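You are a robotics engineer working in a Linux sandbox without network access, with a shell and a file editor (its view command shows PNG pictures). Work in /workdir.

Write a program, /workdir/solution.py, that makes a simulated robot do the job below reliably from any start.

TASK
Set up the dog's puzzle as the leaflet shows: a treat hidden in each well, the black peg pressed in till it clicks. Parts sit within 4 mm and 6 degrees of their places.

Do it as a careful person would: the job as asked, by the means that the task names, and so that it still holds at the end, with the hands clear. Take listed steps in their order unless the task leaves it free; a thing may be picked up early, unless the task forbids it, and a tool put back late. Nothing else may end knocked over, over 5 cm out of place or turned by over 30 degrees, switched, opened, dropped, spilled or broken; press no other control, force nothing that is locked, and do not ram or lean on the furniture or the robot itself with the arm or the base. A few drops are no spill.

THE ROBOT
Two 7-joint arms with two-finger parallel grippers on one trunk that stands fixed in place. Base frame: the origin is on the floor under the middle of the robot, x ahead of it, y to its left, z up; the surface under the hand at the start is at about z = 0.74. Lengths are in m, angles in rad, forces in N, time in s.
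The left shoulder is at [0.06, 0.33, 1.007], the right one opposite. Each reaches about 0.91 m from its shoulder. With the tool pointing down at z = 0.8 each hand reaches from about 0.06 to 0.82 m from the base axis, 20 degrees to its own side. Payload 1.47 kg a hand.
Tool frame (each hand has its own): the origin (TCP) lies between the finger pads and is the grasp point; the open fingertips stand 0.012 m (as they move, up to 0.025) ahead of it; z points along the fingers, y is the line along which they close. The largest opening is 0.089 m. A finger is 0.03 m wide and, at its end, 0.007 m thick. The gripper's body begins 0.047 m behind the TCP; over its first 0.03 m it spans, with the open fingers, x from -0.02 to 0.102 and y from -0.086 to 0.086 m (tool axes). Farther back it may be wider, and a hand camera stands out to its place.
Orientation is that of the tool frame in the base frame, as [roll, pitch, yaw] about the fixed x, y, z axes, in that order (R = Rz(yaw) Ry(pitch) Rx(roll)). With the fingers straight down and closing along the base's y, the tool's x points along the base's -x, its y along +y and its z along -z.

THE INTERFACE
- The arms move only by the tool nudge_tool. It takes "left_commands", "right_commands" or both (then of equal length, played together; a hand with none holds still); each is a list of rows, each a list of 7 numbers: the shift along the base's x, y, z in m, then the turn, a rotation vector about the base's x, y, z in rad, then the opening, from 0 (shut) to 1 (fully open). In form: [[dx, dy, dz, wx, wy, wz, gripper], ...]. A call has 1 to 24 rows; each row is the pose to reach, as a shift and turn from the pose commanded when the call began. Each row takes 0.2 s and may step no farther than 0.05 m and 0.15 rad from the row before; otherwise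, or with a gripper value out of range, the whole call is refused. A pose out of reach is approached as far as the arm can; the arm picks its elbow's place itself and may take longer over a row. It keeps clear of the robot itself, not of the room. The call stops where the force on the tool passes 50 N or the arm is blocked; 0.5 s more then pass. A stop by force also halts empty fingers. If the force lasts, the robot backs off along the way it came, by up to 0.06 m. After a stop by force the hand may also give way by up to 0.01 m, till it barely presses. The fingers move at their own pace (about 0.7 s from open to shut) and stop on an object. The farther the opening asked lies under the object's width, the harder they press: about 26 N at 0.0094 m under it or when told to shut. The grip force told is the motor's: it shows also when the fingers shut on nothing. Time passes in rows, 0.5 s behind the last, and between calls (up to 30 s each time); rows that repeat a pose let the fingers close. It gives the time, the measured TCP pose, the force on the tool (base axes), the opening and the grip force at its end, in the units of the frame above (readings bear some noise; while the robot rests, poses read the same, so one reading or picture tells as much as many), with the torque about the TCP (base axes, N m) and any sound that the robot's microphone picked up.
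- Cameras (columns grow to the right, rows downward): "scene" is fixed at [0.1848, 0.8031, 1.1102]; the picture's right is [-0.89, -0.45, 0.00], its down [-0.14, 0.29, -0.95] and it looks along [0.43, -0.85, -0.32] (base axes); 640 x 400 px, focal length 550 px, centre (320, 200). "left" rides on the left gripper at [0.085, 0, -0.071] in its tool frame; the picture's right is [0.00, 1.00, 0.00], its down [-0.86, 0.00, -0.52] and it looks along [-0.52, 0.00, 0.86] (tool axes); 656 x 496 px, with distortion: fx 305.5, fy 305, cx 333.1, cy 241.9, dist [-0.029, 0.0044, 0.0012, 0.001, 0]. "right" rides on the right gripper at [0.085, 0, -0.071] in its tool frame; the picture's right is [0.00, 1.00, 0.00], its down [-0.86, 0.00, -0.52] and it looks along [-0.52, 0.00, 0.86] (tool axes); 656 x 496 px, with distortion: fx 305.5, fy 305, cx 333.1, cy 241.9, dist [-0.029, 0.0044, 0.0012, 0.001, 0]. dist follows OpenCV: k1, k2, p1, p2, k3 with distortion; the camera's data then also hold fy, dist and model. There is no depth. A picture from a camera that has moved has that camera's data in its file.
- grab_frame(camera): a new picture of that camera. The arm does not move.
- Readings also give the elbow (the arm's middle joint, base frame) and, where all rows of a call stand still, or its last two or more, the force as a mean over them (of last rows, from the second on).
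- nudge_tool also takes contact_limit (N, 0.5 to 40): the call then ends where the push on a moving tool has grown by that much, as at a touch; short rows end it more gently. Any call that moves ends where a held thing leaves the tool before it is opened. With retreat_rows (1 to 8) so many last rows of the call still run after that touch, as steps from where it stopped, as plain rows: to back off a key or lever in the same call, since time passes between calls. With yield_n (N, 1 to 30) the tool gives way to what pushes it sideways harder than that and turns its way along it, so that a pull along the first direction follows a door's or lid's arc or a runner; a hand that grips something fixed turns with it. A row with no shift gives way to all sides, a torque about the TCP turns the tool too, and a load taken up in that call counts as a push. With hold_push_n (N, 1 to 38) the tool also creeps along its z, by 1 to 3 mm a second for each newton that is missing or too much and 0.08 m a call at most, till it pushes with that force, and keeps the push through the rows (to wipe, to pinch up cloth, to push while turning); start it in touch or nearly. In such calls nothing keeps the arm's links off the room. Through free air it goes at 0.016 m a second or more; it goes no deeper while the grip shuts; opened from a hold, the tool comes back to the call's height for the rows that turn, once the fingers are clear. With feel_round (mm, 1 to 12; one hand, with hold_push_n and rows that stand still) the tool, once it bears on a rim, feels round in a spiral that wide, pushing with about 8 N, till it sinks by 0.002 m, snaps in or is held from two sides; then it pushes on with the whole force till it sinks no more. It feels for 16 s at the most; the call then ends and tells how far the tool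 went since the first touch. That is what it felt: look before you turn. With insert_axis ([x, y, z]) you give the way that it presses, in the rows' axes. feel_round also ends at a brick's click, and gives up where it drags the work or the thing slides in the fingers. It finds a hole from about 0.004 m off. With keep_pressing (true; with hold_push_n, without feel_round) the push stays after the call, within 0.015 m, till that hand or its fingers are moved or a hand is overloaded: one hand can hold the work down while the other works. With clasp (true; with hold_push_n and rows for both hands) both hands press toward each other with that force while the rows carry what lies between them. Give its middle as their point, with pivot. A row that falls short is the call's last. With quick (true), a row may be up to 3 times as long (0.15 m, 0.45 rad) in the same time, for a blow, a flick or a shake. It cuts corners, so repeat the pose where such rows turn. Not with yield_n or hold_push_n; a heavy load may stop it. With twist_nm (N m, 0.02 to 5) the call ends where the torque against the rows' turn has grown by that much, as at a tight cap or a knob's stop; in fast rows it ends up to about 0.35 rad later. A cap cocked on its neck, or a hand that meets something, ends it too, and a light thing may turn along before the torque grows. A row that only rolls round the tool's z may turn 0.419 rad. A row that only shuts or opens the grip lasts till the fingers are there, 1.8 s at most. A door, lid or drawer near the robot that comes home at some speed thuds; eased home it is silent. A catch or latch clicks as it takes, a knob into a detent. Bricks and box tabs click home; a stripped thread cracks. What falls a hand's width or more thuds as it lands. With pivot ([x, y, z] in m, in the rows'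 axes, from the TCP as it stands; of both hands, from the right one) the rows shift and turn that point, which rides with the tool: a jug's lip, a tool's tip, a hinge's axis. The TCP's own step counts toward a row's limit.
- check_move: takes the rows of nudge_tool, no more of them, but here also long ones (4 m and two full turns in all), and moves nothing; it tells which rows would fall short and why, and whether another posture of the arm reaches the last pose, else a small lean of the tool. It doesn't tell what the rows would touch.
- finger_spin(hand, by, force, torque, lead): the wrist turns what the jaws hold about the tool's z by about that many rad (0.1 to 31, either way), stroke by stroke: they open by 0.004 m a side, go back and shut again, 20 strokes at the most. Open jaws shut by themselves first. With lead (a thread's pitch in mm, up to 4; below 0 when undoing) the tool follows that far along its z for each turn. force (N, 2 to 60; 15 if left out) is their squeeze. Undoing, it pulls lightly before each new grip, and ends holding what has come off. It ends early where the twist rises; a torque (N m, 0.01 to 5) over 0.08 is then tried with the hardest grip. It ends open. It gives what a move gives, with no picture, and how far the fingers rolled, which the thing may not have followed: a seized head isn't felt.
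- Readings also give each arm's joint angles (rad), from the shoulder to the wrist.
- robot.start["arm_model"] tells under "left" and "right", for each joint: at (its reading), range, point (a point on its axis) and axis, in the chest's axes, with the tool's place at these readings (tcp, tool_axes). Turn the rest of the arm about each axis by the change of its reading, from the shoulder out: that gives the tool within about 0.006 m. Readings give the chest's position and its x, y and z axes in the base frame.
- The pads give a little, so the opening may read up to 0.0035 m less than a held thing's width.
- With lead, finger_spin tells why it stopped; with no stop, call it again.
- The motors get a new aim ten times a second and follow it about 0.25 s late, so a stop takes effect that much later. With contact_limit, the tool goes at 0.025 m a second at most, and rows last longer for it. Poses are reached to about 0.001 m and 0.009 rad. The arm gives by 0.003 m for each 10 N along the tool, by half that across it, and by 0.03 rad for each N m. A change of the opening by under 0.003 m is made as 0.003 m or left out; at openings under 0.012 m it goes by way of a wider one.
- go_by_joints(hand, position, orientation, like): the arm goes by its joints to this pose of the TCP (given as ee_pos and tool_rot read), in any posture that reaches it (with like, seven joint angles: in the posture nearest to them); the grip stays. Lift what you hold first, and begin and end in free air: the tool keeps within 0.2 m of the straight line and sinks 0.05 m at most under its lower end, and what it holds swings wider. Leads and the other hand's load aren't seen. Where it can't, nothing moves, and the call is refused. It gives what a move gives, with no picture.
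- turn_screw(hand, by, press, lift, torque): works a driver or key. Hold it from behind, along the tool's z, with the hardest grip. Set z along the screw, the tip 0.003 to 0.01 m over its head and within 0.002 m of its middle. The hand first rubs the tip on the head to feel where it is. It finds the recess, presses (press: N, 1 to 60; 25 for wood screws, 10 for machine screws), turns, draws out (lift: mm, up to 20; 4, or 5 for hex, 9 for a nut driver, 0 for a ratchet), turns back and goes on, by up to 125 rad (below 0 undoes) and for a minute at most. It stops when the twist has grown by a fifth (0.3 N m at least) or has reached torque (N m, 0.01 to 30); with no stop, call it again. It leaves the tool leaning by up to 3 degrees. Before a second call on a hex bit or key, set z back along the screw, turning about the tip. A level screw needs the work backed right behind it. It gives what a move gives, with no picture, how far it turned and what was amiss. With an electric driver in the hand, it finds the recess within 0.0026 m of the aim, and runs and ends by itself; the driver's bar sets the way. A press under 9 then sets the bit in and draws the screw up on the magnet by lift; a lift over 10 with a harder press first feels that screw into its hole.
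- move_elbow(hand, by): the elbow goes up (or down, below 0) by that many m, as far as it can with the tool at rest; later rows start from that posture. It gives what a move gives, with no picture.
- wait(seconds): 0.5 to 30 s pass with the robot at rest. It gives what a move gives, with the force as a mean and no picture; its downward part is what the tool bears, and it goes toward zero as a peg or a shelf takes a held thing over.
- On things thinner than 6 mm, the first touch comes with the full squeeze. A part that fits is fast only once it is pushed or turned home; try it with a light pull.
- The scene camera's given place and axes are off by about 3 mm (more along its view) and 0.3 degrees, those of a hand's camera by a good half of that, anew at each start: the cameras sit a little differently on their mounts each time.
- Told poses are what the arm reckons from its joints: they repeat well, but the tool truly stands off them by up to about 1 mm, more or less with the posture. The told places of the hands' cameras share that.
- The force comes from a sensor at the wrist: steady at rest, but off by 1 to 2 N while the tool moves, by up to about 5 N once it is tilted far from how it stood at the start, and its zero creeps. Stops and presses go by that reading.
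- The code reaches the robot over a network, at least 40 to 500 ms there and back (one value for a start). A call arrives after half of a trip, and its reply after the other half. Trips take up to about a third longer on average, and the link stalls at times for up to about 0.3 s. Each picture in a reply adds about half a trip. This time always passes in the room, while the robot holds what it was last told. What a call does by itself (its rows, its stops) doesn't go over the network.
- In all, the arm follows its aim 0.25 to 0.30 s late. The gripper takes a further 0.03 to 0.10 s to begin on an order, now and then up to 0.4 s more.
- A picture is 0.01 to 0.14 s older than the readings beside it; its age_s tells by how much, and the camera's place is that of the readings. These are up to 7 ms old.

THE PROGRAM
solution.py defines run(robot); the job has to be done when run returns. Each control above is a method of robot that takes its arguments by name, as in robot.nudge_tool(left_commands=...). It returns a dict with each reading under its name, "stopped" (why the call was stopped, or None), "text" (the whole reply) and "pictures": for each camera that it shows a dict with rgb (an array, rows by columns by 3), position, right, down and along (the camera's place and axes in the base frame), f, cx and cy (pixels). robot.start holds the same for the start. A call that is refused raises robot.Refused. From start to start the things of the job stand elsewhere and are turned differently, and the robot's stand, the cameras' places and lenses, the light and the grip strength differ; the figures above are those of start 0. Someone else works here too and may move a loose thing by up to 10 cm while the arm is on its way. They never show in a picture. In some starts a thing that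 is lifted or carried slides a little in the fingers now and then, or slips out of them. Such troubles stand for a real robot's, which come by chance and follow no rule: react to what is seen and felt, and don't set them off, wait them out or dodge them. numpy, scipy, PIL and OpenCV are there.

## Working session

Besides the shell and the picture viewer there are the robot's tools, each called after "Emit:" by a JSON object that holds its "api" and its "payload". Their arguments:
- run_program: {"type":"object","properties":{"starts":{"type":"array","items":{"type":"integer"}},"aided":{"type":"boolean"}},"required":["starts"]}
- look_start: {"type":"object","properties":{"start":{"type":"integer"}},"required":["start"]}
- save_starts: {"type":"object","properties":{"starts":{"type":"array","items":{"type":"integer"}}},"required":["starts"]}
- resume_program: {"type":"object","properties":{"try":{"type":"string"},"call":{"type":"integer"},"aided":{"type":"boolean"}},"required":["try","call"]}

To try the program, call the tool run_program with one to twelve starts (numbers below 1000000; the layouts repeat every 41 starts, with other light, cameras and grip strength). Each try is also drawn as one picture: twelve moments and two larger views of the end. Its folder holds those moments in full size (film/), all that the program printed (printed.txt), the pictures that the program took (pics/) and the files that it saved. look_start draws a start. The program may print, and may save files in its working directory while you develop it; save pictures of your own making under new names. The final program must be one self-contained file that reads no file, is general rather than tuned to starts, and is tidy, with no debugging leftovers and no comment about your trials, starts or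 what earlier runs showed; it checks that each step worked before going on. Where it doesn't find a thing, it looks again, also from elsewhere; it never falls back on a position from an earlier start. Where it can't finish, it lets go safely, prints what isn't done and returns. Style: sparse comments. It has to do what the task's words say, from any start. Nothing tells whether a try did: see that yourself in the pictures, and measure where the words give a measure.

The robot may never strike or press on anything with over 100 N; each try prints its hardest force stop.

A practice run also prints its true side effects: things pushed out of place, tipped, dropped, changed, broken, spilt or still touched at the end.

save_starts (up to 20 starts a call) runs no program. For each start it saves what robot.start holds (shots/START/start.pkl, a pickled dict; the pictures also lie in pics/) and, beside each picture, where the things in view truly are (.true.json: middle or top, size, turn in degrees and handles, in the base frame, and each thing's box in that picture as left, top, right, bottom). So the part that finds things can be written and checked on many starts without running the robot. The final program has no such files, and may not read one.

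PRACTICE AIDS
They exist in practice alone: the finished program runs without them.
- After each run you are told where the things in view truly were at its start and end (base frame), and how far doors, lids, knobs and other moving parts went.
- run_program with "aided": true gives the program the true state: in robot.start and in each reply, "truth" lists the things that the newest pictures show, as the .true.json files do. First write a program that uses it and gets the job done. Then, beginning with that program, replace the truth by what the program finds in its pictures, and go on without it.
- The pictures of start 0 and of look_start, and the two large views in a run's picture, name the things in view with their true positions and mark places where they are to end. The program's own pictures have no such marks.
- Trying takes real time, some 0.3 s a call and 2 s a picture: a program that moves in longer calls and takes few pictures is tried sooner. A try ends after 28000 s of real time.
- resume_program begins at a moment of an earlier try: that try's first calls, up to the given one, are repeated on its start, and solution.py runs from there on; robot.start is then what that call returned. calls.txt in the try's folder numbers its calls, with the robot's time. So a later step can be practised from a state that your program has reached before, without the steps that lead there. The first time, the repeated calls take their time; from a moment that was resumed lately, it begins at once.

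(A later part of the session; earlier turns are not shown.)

```bash
cd /workdir; ls; wc -l src/*.py; cat src/h_job.py
```

```text
old
pics
runs
shots
solution.py
src
start0
tools
view
  170 src/a_model.py
  201 src/b_vision.py
  186 src/c_search.py
  230 src/d_arm.py
  132 src/e_places.py
  229 src/f_scene.py
  149 src/g_motion.py
  488 src/h_job.py
  131 src/z_dev.py
 1916 total


# ---------------------------------------------------------------- looking round

LOOKOUTS = [(0.45, 0.22), (0.78, 0.22), (0.78, -0.3), (0.45, -0.35), (0.55, -0.05), (0.4, 0.42), (0.6, -0.52)]


class Seeker(Mover):
    def __init__(self, robot):
        super().__init__(robot)
        self.filled = set()
        self.views = [arm.look(robot.start) for arm in self.arms]
        self.leaflet.T = spot_leaflet(self.views)
        self.board.T = max(map(spot_board, self.views), key=lambda pair: pair[0])[1]

    def lookouts(self, first=()):
        for point, distance in [*first, *(((x, y, TABLE_Z), 0.36) for x, y in LOOKOUTS)]:
            try:
                yield self.view_of(self.by_nearness(np.array(point))[0], point, distance)
            except Trouble:
                continue

    def handiest(self, point):
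        """The arm that is at work near the point, or else the nearer one."""
        busy = [arm for arm in self.arms if norm(point - arm.pose[:3]) < 0.2 and self.setbacks < 2]
        return (busy + self.by_nearness(point))[0]

    def survey(self):
        views = list(self.views)
        for arm in self.arms:
            self.park(arm)
        self.find_board()
        for arm in (self.right, self.left):
            self.calibrate(arm)
        for view, arm in zip(views, self.arms):
            view.remount(arm.mount)
            self.note(view)
        for view in self.lookouts():
            views.append(view)
            self.note(view)
            sure = all(thing.score > SURE[thing.kind] + 0.1 for thing in self.parts + [self.block])
            if sure and len(self.treats) >= len(WELLS):
                break
        T = spot_leaflet(views)
        if T is not None:
            self.leaflet.T = fit(self.leaflet, T, views, (0.02, 0.02, 0, 0, 0, 0.05))[0]
        self.dish = [treat.centre for treat in self.treats]

    def find_board(self):
        if not any(map(self.seek_board, self.lookouts([] if self.board.T is None else [(self.board.centre, 0.33)]))):
            raise Trouble("the board was not found")

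    def calibrate(self, arm):
        views = [self.view_of(arm, self.point((0, 0), FLOOR), 0.23, turn, slant)
                 for turn, slant in ((-1.5, 0), (0, 0.6), (0, 0), (1.5, 0))]
        mount, match = calibrate(self.board, views)
        if match < 0.55:
            raise Trouble("the board could not be measured")
        arm.mount = mount
        self.check_board(views[2])

    def locate(self, thing):
        """Finds a thing that has been moved or has fallen, however it lies."""
        first = [] if thing.T is None else [(np.r_[thing.centre[:2], TABLE_Z + 0.02], d) for d in (0.24, 0.36)]
        self.riding.pop(thing, None)
        thing.T = None
        for view in self.lookouts(first):
            clear = view.without(self.solids(self.board) + self.lookalikes(thing))
            points = [there[:3, 3] for level in (0, FLOOR) for there, _ in glimpses(thing, clear, level, 0.008)
                      if self.over_board(there[:3, 3]) == bool(level)]
            if thing.kind == "lid" and self.lid_shows(view, thing):
                points.append(self.point(ROUND_WELLS[thing.colour], FLOOR))
            for point in sorted(points, key=lambda p: norm(p - view.T[:3, 3]))[:3]:
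                if self.examine(thing, point + 0.012 * UP):
                    return
        raise Trouble("the %s was not found" % thing.name)

    def examine(self, thing, point):
        """Measures a thing from above and from two sides; tells whether it is there."""
        arm = self.handiest(point)
        views = [self.view_of(arm, point, 0.2, *way) for way in ((-1.3, 0.65), (0, 0), (1.3, 0.65))]
        return self.measure(thing, point, views)

    def check_well(self, colour):
        point = self.point(WELLS[colour], FLOOR)
        view = self.view_of(self.handiest(point), point, 0.17)
        self.check_board(view)
        if self.holds_treat(view, colour):
            self.filled.add(colour)
        return colour in self.filled

    def check_slider(self, arm, slider):
        view = self.view_of(arm, slider.centre, 0.16)
        self.check_board(view)
        if not self.sight(slider, view):
            raise Trouble("the %s does not show in the channel" % slider.name)

    def unaccounted(self):
        return len(self.treats) + len(self.filled) < len(WELLS)

    def empty_wells(self, p, within):
        away = {c: norm(self.point(at, FLOOR)[:2] - p[:2]) for c, at in WELLS.items() if c not in self.filled}
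        return [colour for colour in sorted(away, key=away.get) if away[colour] < within]

    def count_treats(self):
        """Looks for the treats that are not accounted for: in the wells, on the board and on the table."""
        lost = [treat for treat in self.treats if treat.missing]
        for treat in lost:
            self.treats.remove(treat)
            self.riding.pop(treat, None)
        for treat in lost:
            for colour in self.empty_wells(treat.centre, 0.15):
                if self.unaccounted():
                    self.check_well(colour)
        if not self.unaccounted():
            return
        spots = [np.r_[treat.centre[:2], TABLE_Z + 0.03] for treat in lost]
        spots += [self.point(at, FLOOR) for at in ((-90, -30), (0, 100), (90, -30))]
        views = []
        for view in self.lookouts([(point, 0.24) for point in spots]):
            views.append(view)
            self.note(view)
            if self.unaccounted() and len(views) == len(spots):
                self.note_stray(views[-3:])
            if not self.unaccounted():
                return
        for colour in self.empty_wells(self.board.centre, 0.2):
            self.check_well(colour)
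        for treat in lost:
            if self.unaccounted():      # let go right over a well and seen nowhere else
                self.filled.update(self.empty_wells(treat.centre, 0.012))


# ---------------------------------------------------------------- taking and setting down

# How far over its place, in mm, a thing is just clear of the board.
CLEAR = {"treat": 9, "slider": 13, "lid": 11, "peg": 13}


def holds(arm, thing):
    return arm.opening > max(arm.width + 0.0018, ((thing.grip or GRIPS[thing.kind])[1] - 7) * MM)


class Handler(Seeker):
    def take(self, arm, thing, path, grasp):
        """Closes the fingers on the thing."""
        _, width, opening, _ = grip_of(thing)
        self.park(arm.other)
        arm.width = opening
        arm.move(path, 0.04)
        view = self.look(arm)
        if thing in self.riding:
            self.check_board(view)
        if not self.sight(thing, view):
            raise Trouble("the %s is not where it was" % thing.name)
        self.note(view, thing)
        poses = grasps(thing, self.heights(thing), grasp[3])
        poses[:, 3] = grasp[3] + wrap(poses[:, 3] - grasp[3])
        change = norm((poses - grasp) / (0.02, 0.02, 0.02, 0.5, 0.12, 0.1))
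        if not len(poses) or change.min() > 1:
            raise Trouble("the %s has shifted" % thing.name)
        grasp = poses[change.argmin()]
        arm.move([raised(grasp, 0.045), raised(grasp, 0.022)], 0.015)
        arm.follow([grasp], 0.004, contact_limit=4)
        thing.missing = True
        if norm(arm.pose[:3] - grasp[:3]) > (0.004 if thing.kind == "treat" else 0.003):    # on the dish's rim
            raise Trouble("the fingers did not get down to the %s" % thing.name)
        arm.grip(GENTLE if thing.kind == "treat" else 0)
        if not holds(arm, thing) or arm.opening > width + (0.008 if thing.kind == "treat" else 0.0025):
            raise Trouble("the fingers did not close on the %s" % thing.name)
        held = inverse(arm.tool) @ thing.T
        if thing.kind == "treat":
            held = held @ frame(w=UP * wrap(np.arctan2(-held[1, 0], held[1, 1]), PI / 2))
        arm.load, arm.held, thing.missing = thing, frame((0, -grip_point(thing, held)[1], 0)) @ held, False
        self.riding.pop(thing, None)

    def carry(self, arm, path, step=0.03, **options):
        """Moves with a load; tells whether the tool got to the end."""
        arrived = arm.follow(path, step, **options)
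        thing = arm.load
        thing.T = arm.tool @ arm.held
        if not arrived:
            arm.grip(arm.width)
        if not holds(arm, thing):
            arm.load, thing.missing = None, True
            raise Trouble("the %s slipped out of the fingers" % thing.name)
        return arrived

    def release(self, arm):
        thing, arm.load = arm.load, None
        self.record(thing, arm.tool @ arm.held)
        arm.grip(arm.opening + 0.007)
        arm.rise(0.06)

    def hover(self, arm, places):
        """Carries the load over the handiest of the places and measures both; returns the place and the tool's goal."""
        thing = arm.load
        for _ in range(2):
            _, _, place, path = self.delivery(arm, thing, places, [(0, arm.pose, arm.q, arm.held)], self.heights(thing))
            if place is None:
                raise Trouble("there is no way to bring the %s" % thing.name)
            if not self.carry(arm, [*path[:CROSSING.stop], raised(path[-1], (CLEAR[thing.kind] + 22) * MM)]):
                raise Trouble("the %s hand was held up" % arm.side)
            view = self.look(arm)
            self.sight_load(arm, view)
            if not place.board or self.track_board(view):
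                return place, place.tools(thing, arm.held, path[-1][3])
            self.carry(arm, [raised(arm.pose, 0.16)])
            if not self.seek_board(self.look(arm)):
                break
        raise Trouble("the board is not where it was")

    def set_down(self, arm, places):
        thing = arm.load
        place, goal = self.hover(arm, places)
        clear = CLEAR[thing.kind] * MM if place.board else 0.008
        for attempt in range(1 if thing.kind == "peg" else 3):      # a miss may have turned the peg in the fingers
            self.carry(arm, [raised(goal, arm.pose[2] - goal[2]), raised(goal, clear)], 0.01)
            self.carry(arm, [raised(goal, 0 if place.board else -0.001)], 0.002, contact_limit=4)
            tight = thing.kind in ("peg", "lid") or (thing.kind == "slider" and attempt)
            if place.board and tight and arm.pose[2] - goal[2] > 0.003:
                arm.push(8, 3, feel_round=4)
                self.carry(arm, [raised(arm.pose, max(goal[2] - arm.pose[2], 0))], 0.003)
            if arm.pose[2] - goal[2] < (0.003 if place.board else 0.007):
                return self.release(arm)
            self.carry(arm, [raised(arm.pose, goal[2] + clear + 0.02 - arm.pose[2])], 0.005)
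            view = self.look(arm)
            self.sight_load(arm, view)
            if place.board:
                self.check_board(view)
            goal = place.tools(thing, arm.held, goal[3])
        raise Trouble("the %s would not go down" % thing.name)

    def bring(self, thing, place):
        """Brings a thing to a place, by way of the table where one grasp won't do; returns the arm."""
        for _ in range(3):
            if thing.T is None or thing.missing:
                self.locate(thing)
            places, thing.grip = [place], None
            cost, arm, path, grasp = self.plan(thing, places)
            if cost > 6:
                stages = self.stages(thing, place)
                for thing.grip in (None, BY_SHAFT, BY_ENDS) if thing.kind == "peg" and arm is None else (None,):
                    staged = self.plan(thing, [stage for stage in stages if stage.cost < cost - 1])
                    if staged[0] < cost:
                        places, (cost, arm, path, grasp) = stages, staged
                        break
            if arm is None:
                if thing is self.peg and thing in self.riding and abs(self.offset(thing, PEG_DROP)[1]) < 0.025:
                    self.draw_out(thing)
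                break
            self.take(arm, thing, path, grasp)
            if not self.carry(arm, [raised(arm.pose, 0.03)], 0.005, contact_limit=8):
                self.release(arm)
                break
            if thing.kind == "peg":
                self.sight_load(arm, self.look(arm))
            self.set_down(arm, places)
            if places[0] is place:
                return arm
            thing.missing = lean(thing.T) > 0.1 and thing.kind != "peg"
        thing.missing = True
        raise Trouble("there is no way to bring the %s" % thing.name)

    def touch(self, arm, top):
        """Lays the shut fingers on a point."""
        ends = np.array([(0, 0, 0, yaw, tilt, 0) for yaw in np.arange(12) * PI / 6 for tilt in TILTS[:5]])
        tip = np.c_[-0.013 * (ends[:, 4] > 0), 0 * ends[:, 4], 0 * ends[:, 4] + fingertip(0)]
        ends[:, :3] = top + 0.018 * UP - (tool_axes(ends) @ tip[..., None])[..., 0]
        self.park(arm.other)
        arm.width = 0
        self.go(arm, ends, 6 * ends[:, 4])
        arm.follow([raised(arm.pose, -0.031)], 0.003, contact_limit=3)

    def draw_out(self, peg):
        """Draws a peg that lies between the channel's lips to the bay, where there is room for the fingers."""
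        arm, way = self.handiest(peg.centre), self.board.T[:3, 0]
        self.touch(arm, apply(peg.T, 0.018 * UP) + 0.0065 * UP)     # on its shaft; by its head it would tip up
        way = way * (way @ (self.point(BAY, FLOOR) - peg.centre))
        arm.follow([arm.pose + np.r_[way, 0, 0, 0]], 0.004, hold_push_n=2, insert_axis=[0, 0, -1])
        arm.aim = arm.tool
        arm.rise(0.06)
        self.record(peg, frame(way) @ peg.T)
        self.check_slider(arm, self.sliders["purple"])

    def back_off(self):
        """Sets down what is held and lifts the hands clear."""
        for arm in self.arms:
            thing = arm.load
            if thing:
                leans = (PEG_LEAN, 1.1, 0.8, 0.5) if thing.kind == "peg" else (0,)
                try:
                    self.set_down(arm, [Place(frame(at) @ leaning(k * PI / 4, by), cost=-3 * (by - leans[0]))
                                        for at in self.free_spots(thing, arm) for by in leans
                                        for k in range(8 if by else 1)])
                except Trouble:
                    if arm.load:
                        arm.follow([raised(arm.pose, TABLE_Z - arm.pose[2])], 0.003, contact_limit=4)
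                        self.release(arm)
                thing.missing = True
            if arm.pose[2] < TABLE_Z + 0.11:
                if arm.width < arm.opening - 0.003:
                    arm.grip(arm.opening + 0.008)
                arm.rise(TABLE_Z + 0.12 - arm.pose[2])


# ---------------------------------------------------------------- the leaflet's steps

class Job(Handler):
    def __init__(self, robot):
        super().__init__(robot)
        self.locked, self.covered = False, set()

    def fill(self, wells):
        """Drops a treat into one of the wells, the farthest first so that none is carried over a full one."""
        self.count_treats()
        empty = [colour for colour in wells if colour not in self.filled]
        if not empty:
            return
        if not self.treats:
            raise Trouble("there is no treat left")
        treat = min(self.treats, key=lambda treat: (treat not in self.riding, norm(treat.centre - self.board.centre)))
        if treat not in self.riding and all(norm(treat.centre - p) > 0.006 for p in self.dish):
            treat.missing = not self.examine(treat, treat.centre)
            if treat.missing:
                raise Trouble("a treat is not where it was")
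        colour = max(empty, key=lambda colour: norm(self.point(WELLS[colour], FLOOR) - treat.centre))
        self.bring(treat, Place(TREAT_DROPS[colour], self.board, PI / 2))
        treat.missing = True
        if not self.check_well(colour):
            raise Trouble("no treat shows in the %s well" % colour)
        self.treats.remove(treat)
        self.riding.pop(treat)

    def entered(self, slider):
        return not slider.missing and slider in self.riding and in_channel(self.riding[slider])

    def slide(self, slider):
        home = SLIDER_HOMES[slider.colour]
        for _ in range(5):
            if slider.T is None or slider.missing:
                self.locate(slider)
            if not self.entered(slider):
                self.bring(slider, Place(on_board(BAY, FLOOR), self.board, PI))
            elif abs(self.offset(slider, home)[0]) > 0.002:
                self.shift(slider, home)
            else:
                return
        raise Trouble("the %s is not in its place" % slider.name)

    def shift(self, slider, home):
        """Moves a slider along the channel by its knob."""
        heights, way = self.heights(slider), -self.offset(slider, home)[0] * self.board.T[:3, 0]
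        for arm in sorted(self.arms, key=lambda arm: arm is not self.handiest(slider.centre)):
            poses, cost, paths, _ = self.approaches(arm, slider, heights, way)
            if np.isfinite(cost).any():
                break
        else:
            raise Trouble("there is no way to shift the %s" % slider.name)
        self.take(arm, slider, paths[cost.argmin()], poses[cost.argmin()])
        slider.T = arm.tool @ arm.held
        way = np.r_[self.board.T[:2, :2] @ -self.offset(slider, home)[:2], 0.0005, 0, 0, 0]
        for part in line(arm.pose, arm.pose + way, 3)[0]:
            if not self.carry(arm, [part], 0.005, contact_limit=6):
                break
        self.release(arm)
        self.check_slider(arm, slider)

    def peg_in_hole(self):
        """Looks straight down for the peg's round head over the hole."""
        point = self.point(PEG_HOLE, PEG_LOOSE + PEG_LENGTH)
        view = self.view_of(self.handiest(point), point, 0.15)
        self.check_board(view)
        loose = self.board.T @ on_board(PEG_HOLE, PEG_LOOSE)
        score, T = best_fit(self.peg, [loose], [self.isolate(self.peg, view, loose)], LEVEL, (10, 6, 4, 3))
        if score < 0.55 or norm(T[:2, 3] - loose[:2, 3]) > 0.004:
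            return False
        self.record(self.peg, loose)
        return True

    def lock(self):
        near = self.peg.T is not None and norm(self.peg.centre[:2] - self.point(PEG_HOLE, 0)[:2]) < 0.04
        if not (near and self.peg_in_hole()):
            self.peg.missing |= near
            self.bring(self.peg, Place(PEG_DROP, self.board))
            if not self.peg_in_hole():
                raise Trouble("the peg is not in its hole")
        self.press(self.handiest(self.peg.centre))

    def press(self, arm):
        """Presses the peg home with the shut fingers."""
        top = self.point(PEG_HOLE, PEG_LOOSE + PEG_LENGTH)
        self.touch(arm, top)

        def standing():
            """How far the peg, felt by the fingers, stands above its home."""
            return apply(arm.tool, hand_points(0)[0])[:, 2].min() - top[2] + (PEG_LOOSE - PEG_HOME) * MM

        if standing() > (FLOOR - PEG_HOME - 3) * MM:
            self.peg.T = None
            raise Trouble("the peg stands beside its hole")
        heard = False
        for force in (14, 26, 34, 38):
            if standing() > 0.003:
                heard |= arm.push(force, 8, yield_n=2)
        if standing() > 0.003:
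            arm.follow([raised(arm.pose, -0.014)], 0.001, yield_n=2)
        left = standing()
        arm.rise(0.06)
        if not (abs(left) < 0.0025 or (heard and abs(left) < 0.004)):
            raise Trouble("the peg did not click in")
        self.record(self.peg, self.board.T @ on_board(PEG_HOLE, PEG_HOME))
        self.locked = True

    def cover(self, lid):
        view = self.look(self.bring(lid, Place(LID_HOMES[lid.colour], self.board)))
        self.check_board(view)
        self.record(lid, self.board.T @ LID_HOMES[lid.colour])
        if not self.lid_shows(view, lid):
            lid.missing = True
            raise Trouble("the %s does not sit in its ring" % lid.name)
        self.covered.add(lid)

    def inspect(self):
        """Looks the lids over once more; the peg keeps the sliders where they are."""
        for lid in self.lids.values():
            view = self.view_of(self.handiest(lid.centre), lid.centre, 0.2)
            self.check_board(view)
            if not self.lid_shows(view, lid):
                lid.missing = True
                self.covered.discard(lid)

    def insist(self, action):
        for self.setbacks in range(8):
            try:
                if self.board.missing:
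                    self.find_board()
                return action()
            except (Trouble, self.robot.Refused) as trouble:
                print("Trying again:", trouble)
                self.back_off()
        raise Trouble("too many setbacks")

    def undone(self):
        """The steps still to do, in the leaflet's order."""
        steps = []
        if not self.filled >= set(CHANNEL_WELLS):
            steps.append(("treats in the channel", self.fill, CHANNEL_WELLS))
        for slider in self.sliders.values():
            if not self.entered(slider) or abs(self.offset(slider, SLIDER_HOMES[slider.colour])[0]) > 0.003:
                steps.append((slider.name, self.slide, slider))
        if not self.locked:
            steps.append(("peg", self.lock))
        if not self.filled >= set(ROUND_WELLS):
            steps.append(("treats in the ringed wells", self.fill, ROUND_WELLS))
        for lid in self.lids.values():
            if lid not in self.covered:
                steps.append((lid.name, self.cover, lid))
        return steps

    def next_step(self):
        for _, action, *args in self.undone()[:1]:
            action(*args)

    def work(self):
        self.insist(self.survey)
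        for _ in range(24):
            if not self.undone():
                self.insist(self.inspect)
            if not self.undone():
                return
            self.insist(self.next_step)


def run(robot):
    job = Job(robot)
    try:
        job.work()
    except Exception as trouble:
        print("Stopped:", trouble)
    for arm in job.arms:
        try:
            job.back_off()
            job.park(arm)
        except (Trouble, robot.Refused) as trouble:
            print("The %s hand stays where it is:" % arm.side, trouble)
    left = [step[0] for step in job.undone()]
    print("Not done: " + ", ".join(left) if left else "The puzzle is set up.")
```

```bash
cd /workdir; cat src/f_scene.py src/g_motion.py
```

```text
# ---------------------------------------------------------------- what is where

SURE = {"treat": 0.4, "slider": 0.45, "lid": 0.5, "peg": 0.3, "block": 0.5}
# How far a thing may shift and turn in the fingers, along and about the tool's axes.
PLAY = {"slider": (0.003, 0.001, 0.003, 0.03, 0.04, 0.03), "lid": (0.003, 0.001, 0.003, 0.03, 0.04, 0.03),
        "peg": (0.0015, 0.0007, 0.0015, 0.02, 0.015, 0.02)}


def new_treat():
    return Thing("treat", "treat", "brown")


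def in_channel(pose):
    """Whether a slider at this pose on the board lies in the channel, which then sets its height and turn."""
    x, y, z = pose[:3, 3] / MM
    square = lean(pose) < 0.1 and abs(wrap(heading(pose[:3, 0]), PI)) < 0.2
    return z < FLOOR + 6 and (abs(y - CHANNEL_Y) < 12 if x < 65 else square and abs(y - CHANNEL_Y) < 6)


class Scene:
    def __init__(self):
        self.board = Thing("board", "board", "timber")
        self.leaflet = Thing("leaflet", "leaflet", "paper")
        self.block = Thing("peg block", "block", "brown")
        self.peg = Thing("peg", "peg", "black")
        self.sliders = {c: Thing(c + " slider", "slider", c) for c in CHANNEL_WELLS}
        self.lids = {c: Thing(c + " lid", "lid", c) for c in ROUND_WELLS}
        self.parts = [*self.sliders.values(), *self.lids.values(), self.peg]
        self.treats, self.dish = [], []
        self.riding = {}        # what lies on the board, with its pose there

    def things(self, *but):
        every = [self.board, self.leaflet, self.block, *self.parts, *self.treats]
        return [thing for thing in every if thing.T is not None and thing not in but]

    def heights(self, *but):
        return Heights(self.things(*but))

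    def solids(self, *but):
        return [piece for thing in self.things(*but) for piece in thing.solid()]

    def look(self, arm):
        view = arm.look()
        if self.board.T is not None:
            view.wood = view.mask(self.board.solid())
        return view

    def point(self, at, z):
        return apply(self.board.T, MM * np.array([*at, z]))

    def over_board(self, p):
        return (abs(apply(inverse(self.board.T), p)[:2]) < (0.15, 0.095)).all()

    def lookalikes(self, thing):
        """The pieces of other things that have this one's colour."""
        if thing.kind == "lid":
            return [apply(self.board.T, piece) for piece in ring_pieces(ROUND_WELLS[thing.colour])]
        return self.solids(thing, self.leaflet, *self.parts) if thing.kind == "treat" else []

    def isolate(self, thing, view, T):
        """The picture without the things that may hide part of this one or be taken for it."""
        eye, middle = view.T[:3, 3], apply(T, thing.middle)
        pieces = [piece for piece in self.solids(thing, self.board, self.leaflet)
                  if norm(piece.mean(0) - eye) < norm(middle - eye)]
        if self.over_board(middle) and lean(T) < 0.1 and T[2, 3] < TABLE_Z + (FLOOR + 4) * MM:
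            pieces += [apply(self.board.T, rail) for rail in RAILS]
        return view.without(pieces + self.lookalikes(thing))

    def record(self, thing, T):
        thing.T, thing.missing = T, False
        self.riding.pop(thing, None)
        if self.over_board(thing.centre):
            pose = inverse(self.board.T) @ T
            if thing.kind == "slider" and in_channel(pose):
                pose = on_board((pose[0, 3] / MM, CHANNEL_Y), FLOOR)
            self.riding[thing], thing.T = pose, self.board.T @ pose

    def set_board(self, T):
        self.board.T = T
        for thing, pose in self.riding.items():
            thing.T = T @ pose

    def track_board(self, view):
        view = view.without(self.solids(self.board, self.leaflet))
        spread = (0.004, 0.004, 0.0007, 0.001, 0.001, 0.02)
        T = fit(self.board, levelled(self.board.T), [view], spread, (10, 6, 3, 3))[0]
        moved = norm(T[:2, 3] - self.board.T[:2, 3]) > 0.002
        self.board.missing = support(self.board, T, view) < (0.42 if moved else 0.25)
        if not self.board.missing:
            self.set_board(T)
        return not self.board.missing

    def seek_board(self, view):
        score, T = spot_board(view)
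        if score > 0.6:
            self.set_board(T)
        return score > 0.6 and self.track_board(view)

    def check_board(self, view):
        if not self.track_board(view):
            raise Trouble("the board is not where it was")

    def note(self, view, but=None):
        """Records the loose things that the picture shows on the table."""
        table = view.without(self.solids(self.block, *self.parts, *self.treats))
        for thing in self.parts + [self.block]:
            if thing in self.riding or thing is but:
                continue
            for score, T in spot(thing, table)[:1]:
                moved = thing.T is not None and 0.01 < norm(apply(T, thing.middle) - thing.centre) < 0.13
                if score > thing.score or (moved and score > SURE[thing.kind] + 0.15):
                    thing.score, thing.T = score, T
        table = view.without(self.solids(*self.treats))
        for treat in [treat for treat in self.treats if treat is not but and treat not in self.riding]:
            if in_sight(treat, treat.T, table) == 1 and overlap(treat, treat.T, [table]) < 0.1:
                self.treats.remove(treat)
        for score, T in spot(new_treat(), table):
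            same = [treat for treat in self.treats if norm(treat.T[:2, 3] - T[:2, 3]) < 0.018]
            if not same and score > 0.5:
                same = [new_treat()]
                self.treats += same
            if same and score > same[0].score:
                same[0].score, same[0].T = score, T

    def note_stray(self, views):
        """Records a treat on the board, where only its shape and height tell it from the wood."""
        ground, best = Heights([self.board, *self.riding]), (0.1, None)
        others = self.solids(self.board, *self.parts)
        browns = [cv2.blur(view.colour("brown") * ~view.without(others).hidden, (11, 11)) for view in views]
        for level in (FLOOR, 39, 46):
            top = self.board.T @ on_board((0, 0), level + TREAT_HEIGHT)
            scores, yaws, (places, *_) = zip(*(squares(view, top, (150, 95)) for view in views))
            P = apply(top, places)
            scores = np.array(scores) * [v.sample(brown, v.project(P)) > 0.7 for v, brown in zip(views, browns)]
            agreed = np.median(scores, 0) * (abs(ground.under(P) + TREAT_HEIGHT * MM - top[2, 3]) < 0.008)
            i, j = np.unravel_index(agreed.argmax(), agreed.shape)
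            if agreed[i, j] > best[0]:
                yaw = yaws[scores[:, i, j].argmax()][i, j]
                best = (agreed[i, j], top @ frame(places[i, j] - TREAT_HEIGHT * MM * UP, UP * yaw))
        if best[1] is not None:
            self.treats.append(new_treat())
            self.record(self.treats[-1], best[1])

    def holds_treat(self, view, colour):
        plane = self.board.T @ on_board(WELLS[colour], WELL_FLOOR + TREAT_HEIGHT)
        scores, _, places = squares(view, plane, (7, 7))
        return scores[norm(places) < 0.0072].max() > 0.19

    def lid_shows(self, view, lid):
        """Whether the lid's colour fills its place and nothing but its ring around that."""
        solid, at = lid.solid(self.board.T @ LID_HOMES[lid.colour]), ROUND_WELLS[lid.colour]
        shown = ~view.without(self.solids(lid, self.board, self.leaflet)).hidden
        inside = view.mask(solid) & shown
        ring, around = (apply(self.board.T, lathe((r, FLOOR), at=at)) for r in (34, 50))
        beside = view.mask([around]) & ~view.mask(solid + [ring], 4) & shown
        colour = view.colour(lid.colour)
        return colour[inside].sum() - 3 * colour[beside].sum() > 0.6 * inside.sum() > 100

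    def sight(self, thing, view):
        """Measures a thing that should show in the picture; tells whether it does."""
        if thing.kind == "treat" and thing in self.riding:
            top = frame(UP * TREAT_HEIGHT * MM)
            scores, yaws, places = squares(view, thing.T @ top, (8, 8))
            k = np.unravel_index(scores.argmax(), scores.shape)
            seen, T = scores[k] > 0.1, thing.T @ frame(places[k], UP * yaws[k])
        else:
            about = frame(thing.centre)
            turn = 0 if thing in self.riding else {"slider": PI / 2, "peg": PI, "treat": PI / 4}.get(thing.kind, 0)
            starts = [about @ frame(w=UP * by) @ inverse(about) @ thing.T for by in {0, turn}]
            views, unmoved = [self.isolate(thing, view, thing.T)], (0, None)
            if thing.kind == "peg":     # its shadow may pass for its outline
                starts = [frame(by * np.cross(UP, T[:3, 2])) @ T for T in starts for by in (0, -0.004, 0.004)]
                unmoved = best_fit(thing, [thing.T], views, FLAT, (4, 3, 3))
            score, T = best_fit(thing, starts, views, FLAT, (12, 8, 5, 3, 3))
            if unmoved[0] > max(score - 0.08, SURE[thing.kind]):
                score, T = unmoved
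            seen = score > SURE[thing.kind]
        if seen:
            self.record(thing, T)
        thing.missing = not seen
        return seen

    def measure(self, thing, near, views):
        """Measures a thing that lies near a point, however it is turned; tells whether it is there."""
        starts = carve(thing, [view.without(self.lookalikes(thing)) for view in views], near)
        middle, reaches = apply(starts[0], thing.middle), (16, 12, 8, 5, 3, 3)
        below = frame((*middle[:2], Heights([self.board]).under(middle)))
        clear = [self.isolate(thing, view, starts[0]) for view in views]
        under_lips = [self.isolate(thing, view, below) for view in views] if thing.kind == "slider" else clear
        score, level = best_fit(thing, [below] + [below @ T for T in resting_poses(thing)], under_lips, LEVEL, reaches)
        better, askew = best_fit(thing, starts + [level], clear, LOOSE, reaches[1:])
        on_bare_table = apply(askew, thing.points)[:, 2].min() < TABLE_Z + 0.002 and score > 0.6
        score, T = (better, askew) if better > score + (0.25 if on_bare_table else 0.08) else (score, level)
        if thing.kind == "treat":       # a cube, so any face may be its top
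            turns = Rotation.create_group("O").as_rotvec()
            T = min((T @ frame(thing.middle, w) @ frame(-thing.middle) for w in turns), key=lean)
        if score > SURE[thing.kind]:
            self.record(thing, T)
            thing.score = 1.0
        return score > SURE[thing.kind]

    def sight_load(self, arm, view):
        """Measures how the held thing sits in the fingers."""
        thing = arm.load
        if thing.kind not in PLAY:
            return
        about = view.tool @ frame(grip_point(thing, arm.held))
        looks, turns, others = thing, [(0, 0, 0)], self.lookalikes(thing)
        if thing.kind == "peg":         # it mirrors the wood's colour, and a knob in shadow is as dark
            looks = Thing("peg", "peg", "dark")
            others = [piece for part in self.sliders.values() if part in self.riding for piece in part.solid()[1:]]
            turns += [(0, by, 0) for by in (-0.65, -0.5, -0.35, 0.35, 0.5, 0.65)]
            turns += [np.cross((0, by, 0), arm.held[:3, 2]) for by in (-0.24, -0.12, 0.12, 0.24)]
        view, rest = view.without(others), inverse(about) @ view.tool @ arm.held
        fits = [fit(looks, about @ frame(w=turn) @ rest, [view], PLAY[thing.kind], (14, 10, 6, 4, 3, 2), about)
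                for turn in turns]
        best = np.argmax([share + 0.2 * (k == 0) for k, (_, share) in enumerate(fits)])
        T, share = fits[best]
        if share > 0.45:
            arm.held = inverse(view.tool) @ T
        thing.T = arm.tool @ arm.held
        if best:
            raise Trouble("the %s has turned in the fingers" % thing.name)

    def offset(self, thing, home):
        """A thing's shift from a pose on the board, in the board's axes."""
        return (inverse(self.board.T @ home) @ thing.T)[:3, 3]


# ---------------------------------------------------------------- getting about

class Mover(Scene):
    def __init__(self, robot):
        super().__init__()
        self.robot = robot
        self.left, self.right = self.arms = Arm(robot, "left"), Arm(robot, "right")
        self.left.other, self.right.other = self.right, self.left
        self.random, self.setbacks = np.random.default_rng(0), 0

    def by_nearness(self, point):
        return sorted(self.arms, key=lambda arm: norm(point - arm.shoulder))

    def route(self, arm, ends, height, heights, opening, q=None, start=None, then=None, loads=None):
        """Rehearses crossings to the ends and the paths that follow them; returns costs, paths and joints."""
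        direct = cruise(arm.pose if start is None else start, ends, height)
        q = np.broadcast_to(arm.q if q is None else q, (len(direct), 7))
        paths = variants(direct, arm.shoulder)
        whole = paths if then is None else np.concatenate([paths, np.concatenate([then] * 3)], 1)
        loads = np.zeros((len(direct), 1, 3)) if loads is None else loads
        cost, q = arm.rehearse(np.concatenate([q] * 3), whole, heights, opening, np.concatenate([loads] * 3))
        best = cost.reshape(3, -1).argmin(0) * len(direct) + np.arange(len(direct))
        # After a setback, other ways than the cheapest get their turn.
        variety = 0.4 * min(max(self.setbacks - 1, 0), 3) * self.random.random(len(best))
        return cost[best] + variety, paths[best], q[best]

    def go(self, arm, ends, extra=0.0):
        """Takes the empty hand to the cheapest of the ends."""
        ends, heights = arm.unwound(ends), self.heights()
        cost, paths, _ = self.route(arm, ends, TABLE_Z + 0.12, heights, arm.width)
        if not np.isfinite(cost).any():
            raise Trouble("the %s hand found no way" % arm.side)
        berth = heights.berth(ends[:, None, :3] + np.vstack(hand_points(arm.width)) @ tool_axes(ends).swapaxes(1, 2))
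        best = (cost + extra + 10 * (berth < 0.03)).argmin()
        arm.move(paths[best], 0.04)
        if abs(arm.q[2]) > 0.45 and berth[best] > 0.08:
            arm.swing_to(arm.pose)

    def park(self, arm):
        aside = np.array([0.36, 0.46 * np.sign(arm.shoulder[1]), 1.0])
        if norm(arm.pose[:3] - aside) > 0.01:
            try:
                self.go(arm, [(*aside, yaw, 0, 0) for yaw in np.linspace(-1.5, 1.5, 7)])
            except Trouble:
                arm.rise(max(aside[2] - arm.pose[2], 0))
                arm.swing_to(np.r_[aside, 0, 0, 0])
            arm.parked_q = arm.q
        if norm(arm.pose[:3] - aside) > 0.01:
            raise Trouble("the %s hand could not get out of the way" % arm.side)

    def view_of(self, arm, point, distance, turn=None, slant=0.0):
        """A picture of the point, about so far slanted from above and so turned from the arm's outward direction."""
        self.park(arm.other)
        outward = heading(np.array(point) - arm.shoulder)
        turns, insistence = np.r_[np.linspace(-2, 2, 9), turn or 0], 0.2 if turn is None else 3
        ends = np.array([(0, 0, 0, outward + by, tilt, 0) for by in turns for tilt in (-0.25, 0, 0.2, 0.4, 0.6, 0.8)])
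        angle = CAMERA_PITCH - 0.13
        sight = tool_axes(ends) @ (-np.sin(angle), 0, np.cos(angle))
        ends[:, :3] = point - distance * sight - tool_axes(ends) @ CAMERA
        blocked = self.heights().gap(point - np.linspace(0.025, 0.1, 16)[:, None] * sight[:, None]) < 0
        arm.width = arm.widest
        astray = insistence * abs(ends[:, 3] - outward - turns[-1])
        self.go(arm, ends, 3 * abs(ends[:, 4] + slant - angle) + 3 * blocked + astray)
        return self.look(arm)

    def approaches(self, arm, thing, heights, shift=None):
        """Grasps, with the cost, path and joints of getting over each and of lifting or shifting from there."""
        poses = arm.unwound(grasps(thing, heights))
        if not len(poses):
            return poses, np.zeros(0), None, None
        overs = raised(poses, 0.05)
        ends = poses if shift is None else poses + np.r_[shift, 0, 0, 0]
        then = np.concatenate([line(overs, poses, 4), line(poses, ends, 1 if shift is None else 8),
                               line(ends, raised(ends, 0.05), 1)], 1)
        cost, paths, joints = self.route(arm, overs, TABLE_Z + 0.11, heights, grip_of(thing)[2], then=then)
        return poses, cost + abs(poses[:, 4:]) @ (1.5, 6), paths, joints

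    def delivery(self, arm, thing, places, starts, heights):
        """The cheapest way on from one of the starts, each (cost, pose, joints, held): cost, index, place and path."""
        steep = 3 * (thing.kind == "peg")       # seen from above, its head hides its shaft
        ways = sorted(((start[0] + place.cost + 1.5 * abs(end[4]) + steep * (end[4] > 0.6), i, place, end)
                       for i, start in enumerate(starts) for place in places
                       for end in arm.unwound(place.tools(thing, start[3])) if -0.75 < end[4] < 1.0),
                      key=lambda way: way[0])
        best = (np.inf, None, None, None)
        for first in range(0, len(ways), 200):
            cost, index, owners, ends = map(np.array, zip(*ways[first:first + 200]))
            if cost[0] + 0.8 >= best[0]:
                break
            _, poses, joints, helds = map(np.array, zip(*(starts[i] for i in index)))
            low = [lowest(thing, held, way).min() for held, way in zip(helds, line(poses, ends, 4))]
            loads = np.array([apply(held, thing.points[::5]) for held in helds])
            more, paths, _ = self.route(arm, ends, TABLE_Z + CARRY - np.array(low), heights,
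                                        grip_of(thing)[1] + 0.006, joints, poses, loads=loads)
            k = (cost + more).argmin()
            if cost[k] + more[k] < best[0]:
                best = (cost[k] + more[k], index[k], owners[k], paths[k])
        return best

    def plan(self, thing, places, arms=None):
        """The best way to bring the thing to one of the places: cost, arm, path to the thing and grasp."""
        heights, best = self.heights(thing), (np.inf, None, None, None)
        for arm in arms or self.by_nearness(thing.centre):
            if best[0] < 3:
                break
            poses, cost, paths, joints = self.approaches(arm, thing, heights)
            usable = np.flatnonzero(np.isfinite(cost))
            starts = [(cost[k], paths[k, -1], joints[k], inverse(tool_frame(poses[k])) @ thing.T) for k in usable]
            total, i, _, _ = self.delivery(arm, thing, places, starts, heights)
            if total < best[0]:
                best = (total, arm, paths[usable[i]], poses[usable[i]])
        return best

    def free_spots(self, thing, arm):
        """Clear places on the table, handiest for the arm first."""
        heights, ring = self.heights(thing), lathe((0, 0), (25, 0), (50, 0), (70, 0), sides=16)
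        spots = np.array([(x, y, TABLE_Z) for x in np.arange(0.3, 0.8, 0.03) for y in np.arange(-0.54, 0.5, 0.03)])
        clear = heights.gap(spots[:, None] + ring, True) > -0.001
        for point in self.dish:
            clear &= norm(spots[:, :2] - point[:2]) > 0.11
        spots = spots[clear]
        handy = norm(spots[:, :2] - arm.shoulder[:2] * (1, 0.8) - (0.47, 0))
        chosen = []
        for spot_at in spots[np.argsort(handy)]:
            if all(norm(spot_at - other) > 0.1 for other in chosen):
                chosen.append(spot_at)
        return chosen[:3]

    def stages(self, thing, place):
        """Places on the table from which the thing can be brought to its place, at the cost of that."""
        was, stages = thing.T, []
        around = np.arange(12) * PI / 6
        # Let go at a slant, a tipped part falls back on its foot; failing that, it is laid where there is room.
        slants = {0.75: 0, 0.95: 0.7, 2.1: 6} if tipped(thing) else {}
        for arm in self.by_nearness(thing.centre):
            for spot_at in self.free_spots(thing, arm):
                for turn in [leaning(yaw, PEG_LEAN) for yaw in around] if thing.kind == "peg" else [np.eye(4)]:
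                    thing.T = frame(spot_at - MM * UP) @ resting(thing, turn)       # a little low, for a margin
                    there_already = norm(thing.T[:3, 3] - was[:3, 3]) < 0.01
                    cost = np.inf if there_already else self.plan(thing, [place], [arm])[0]
                    stages.append(Place(thing.T, cost=cost))
                    stages += [Place(thing.T @ leaning(yaw, by), cost=cost + slants[by])
                               for by in slants for yaw in around]
                thing.T = was
                if thing.kind == "peg" and min(stage.cost for stage in stages) < 5:
                    return stages
        return stages
```

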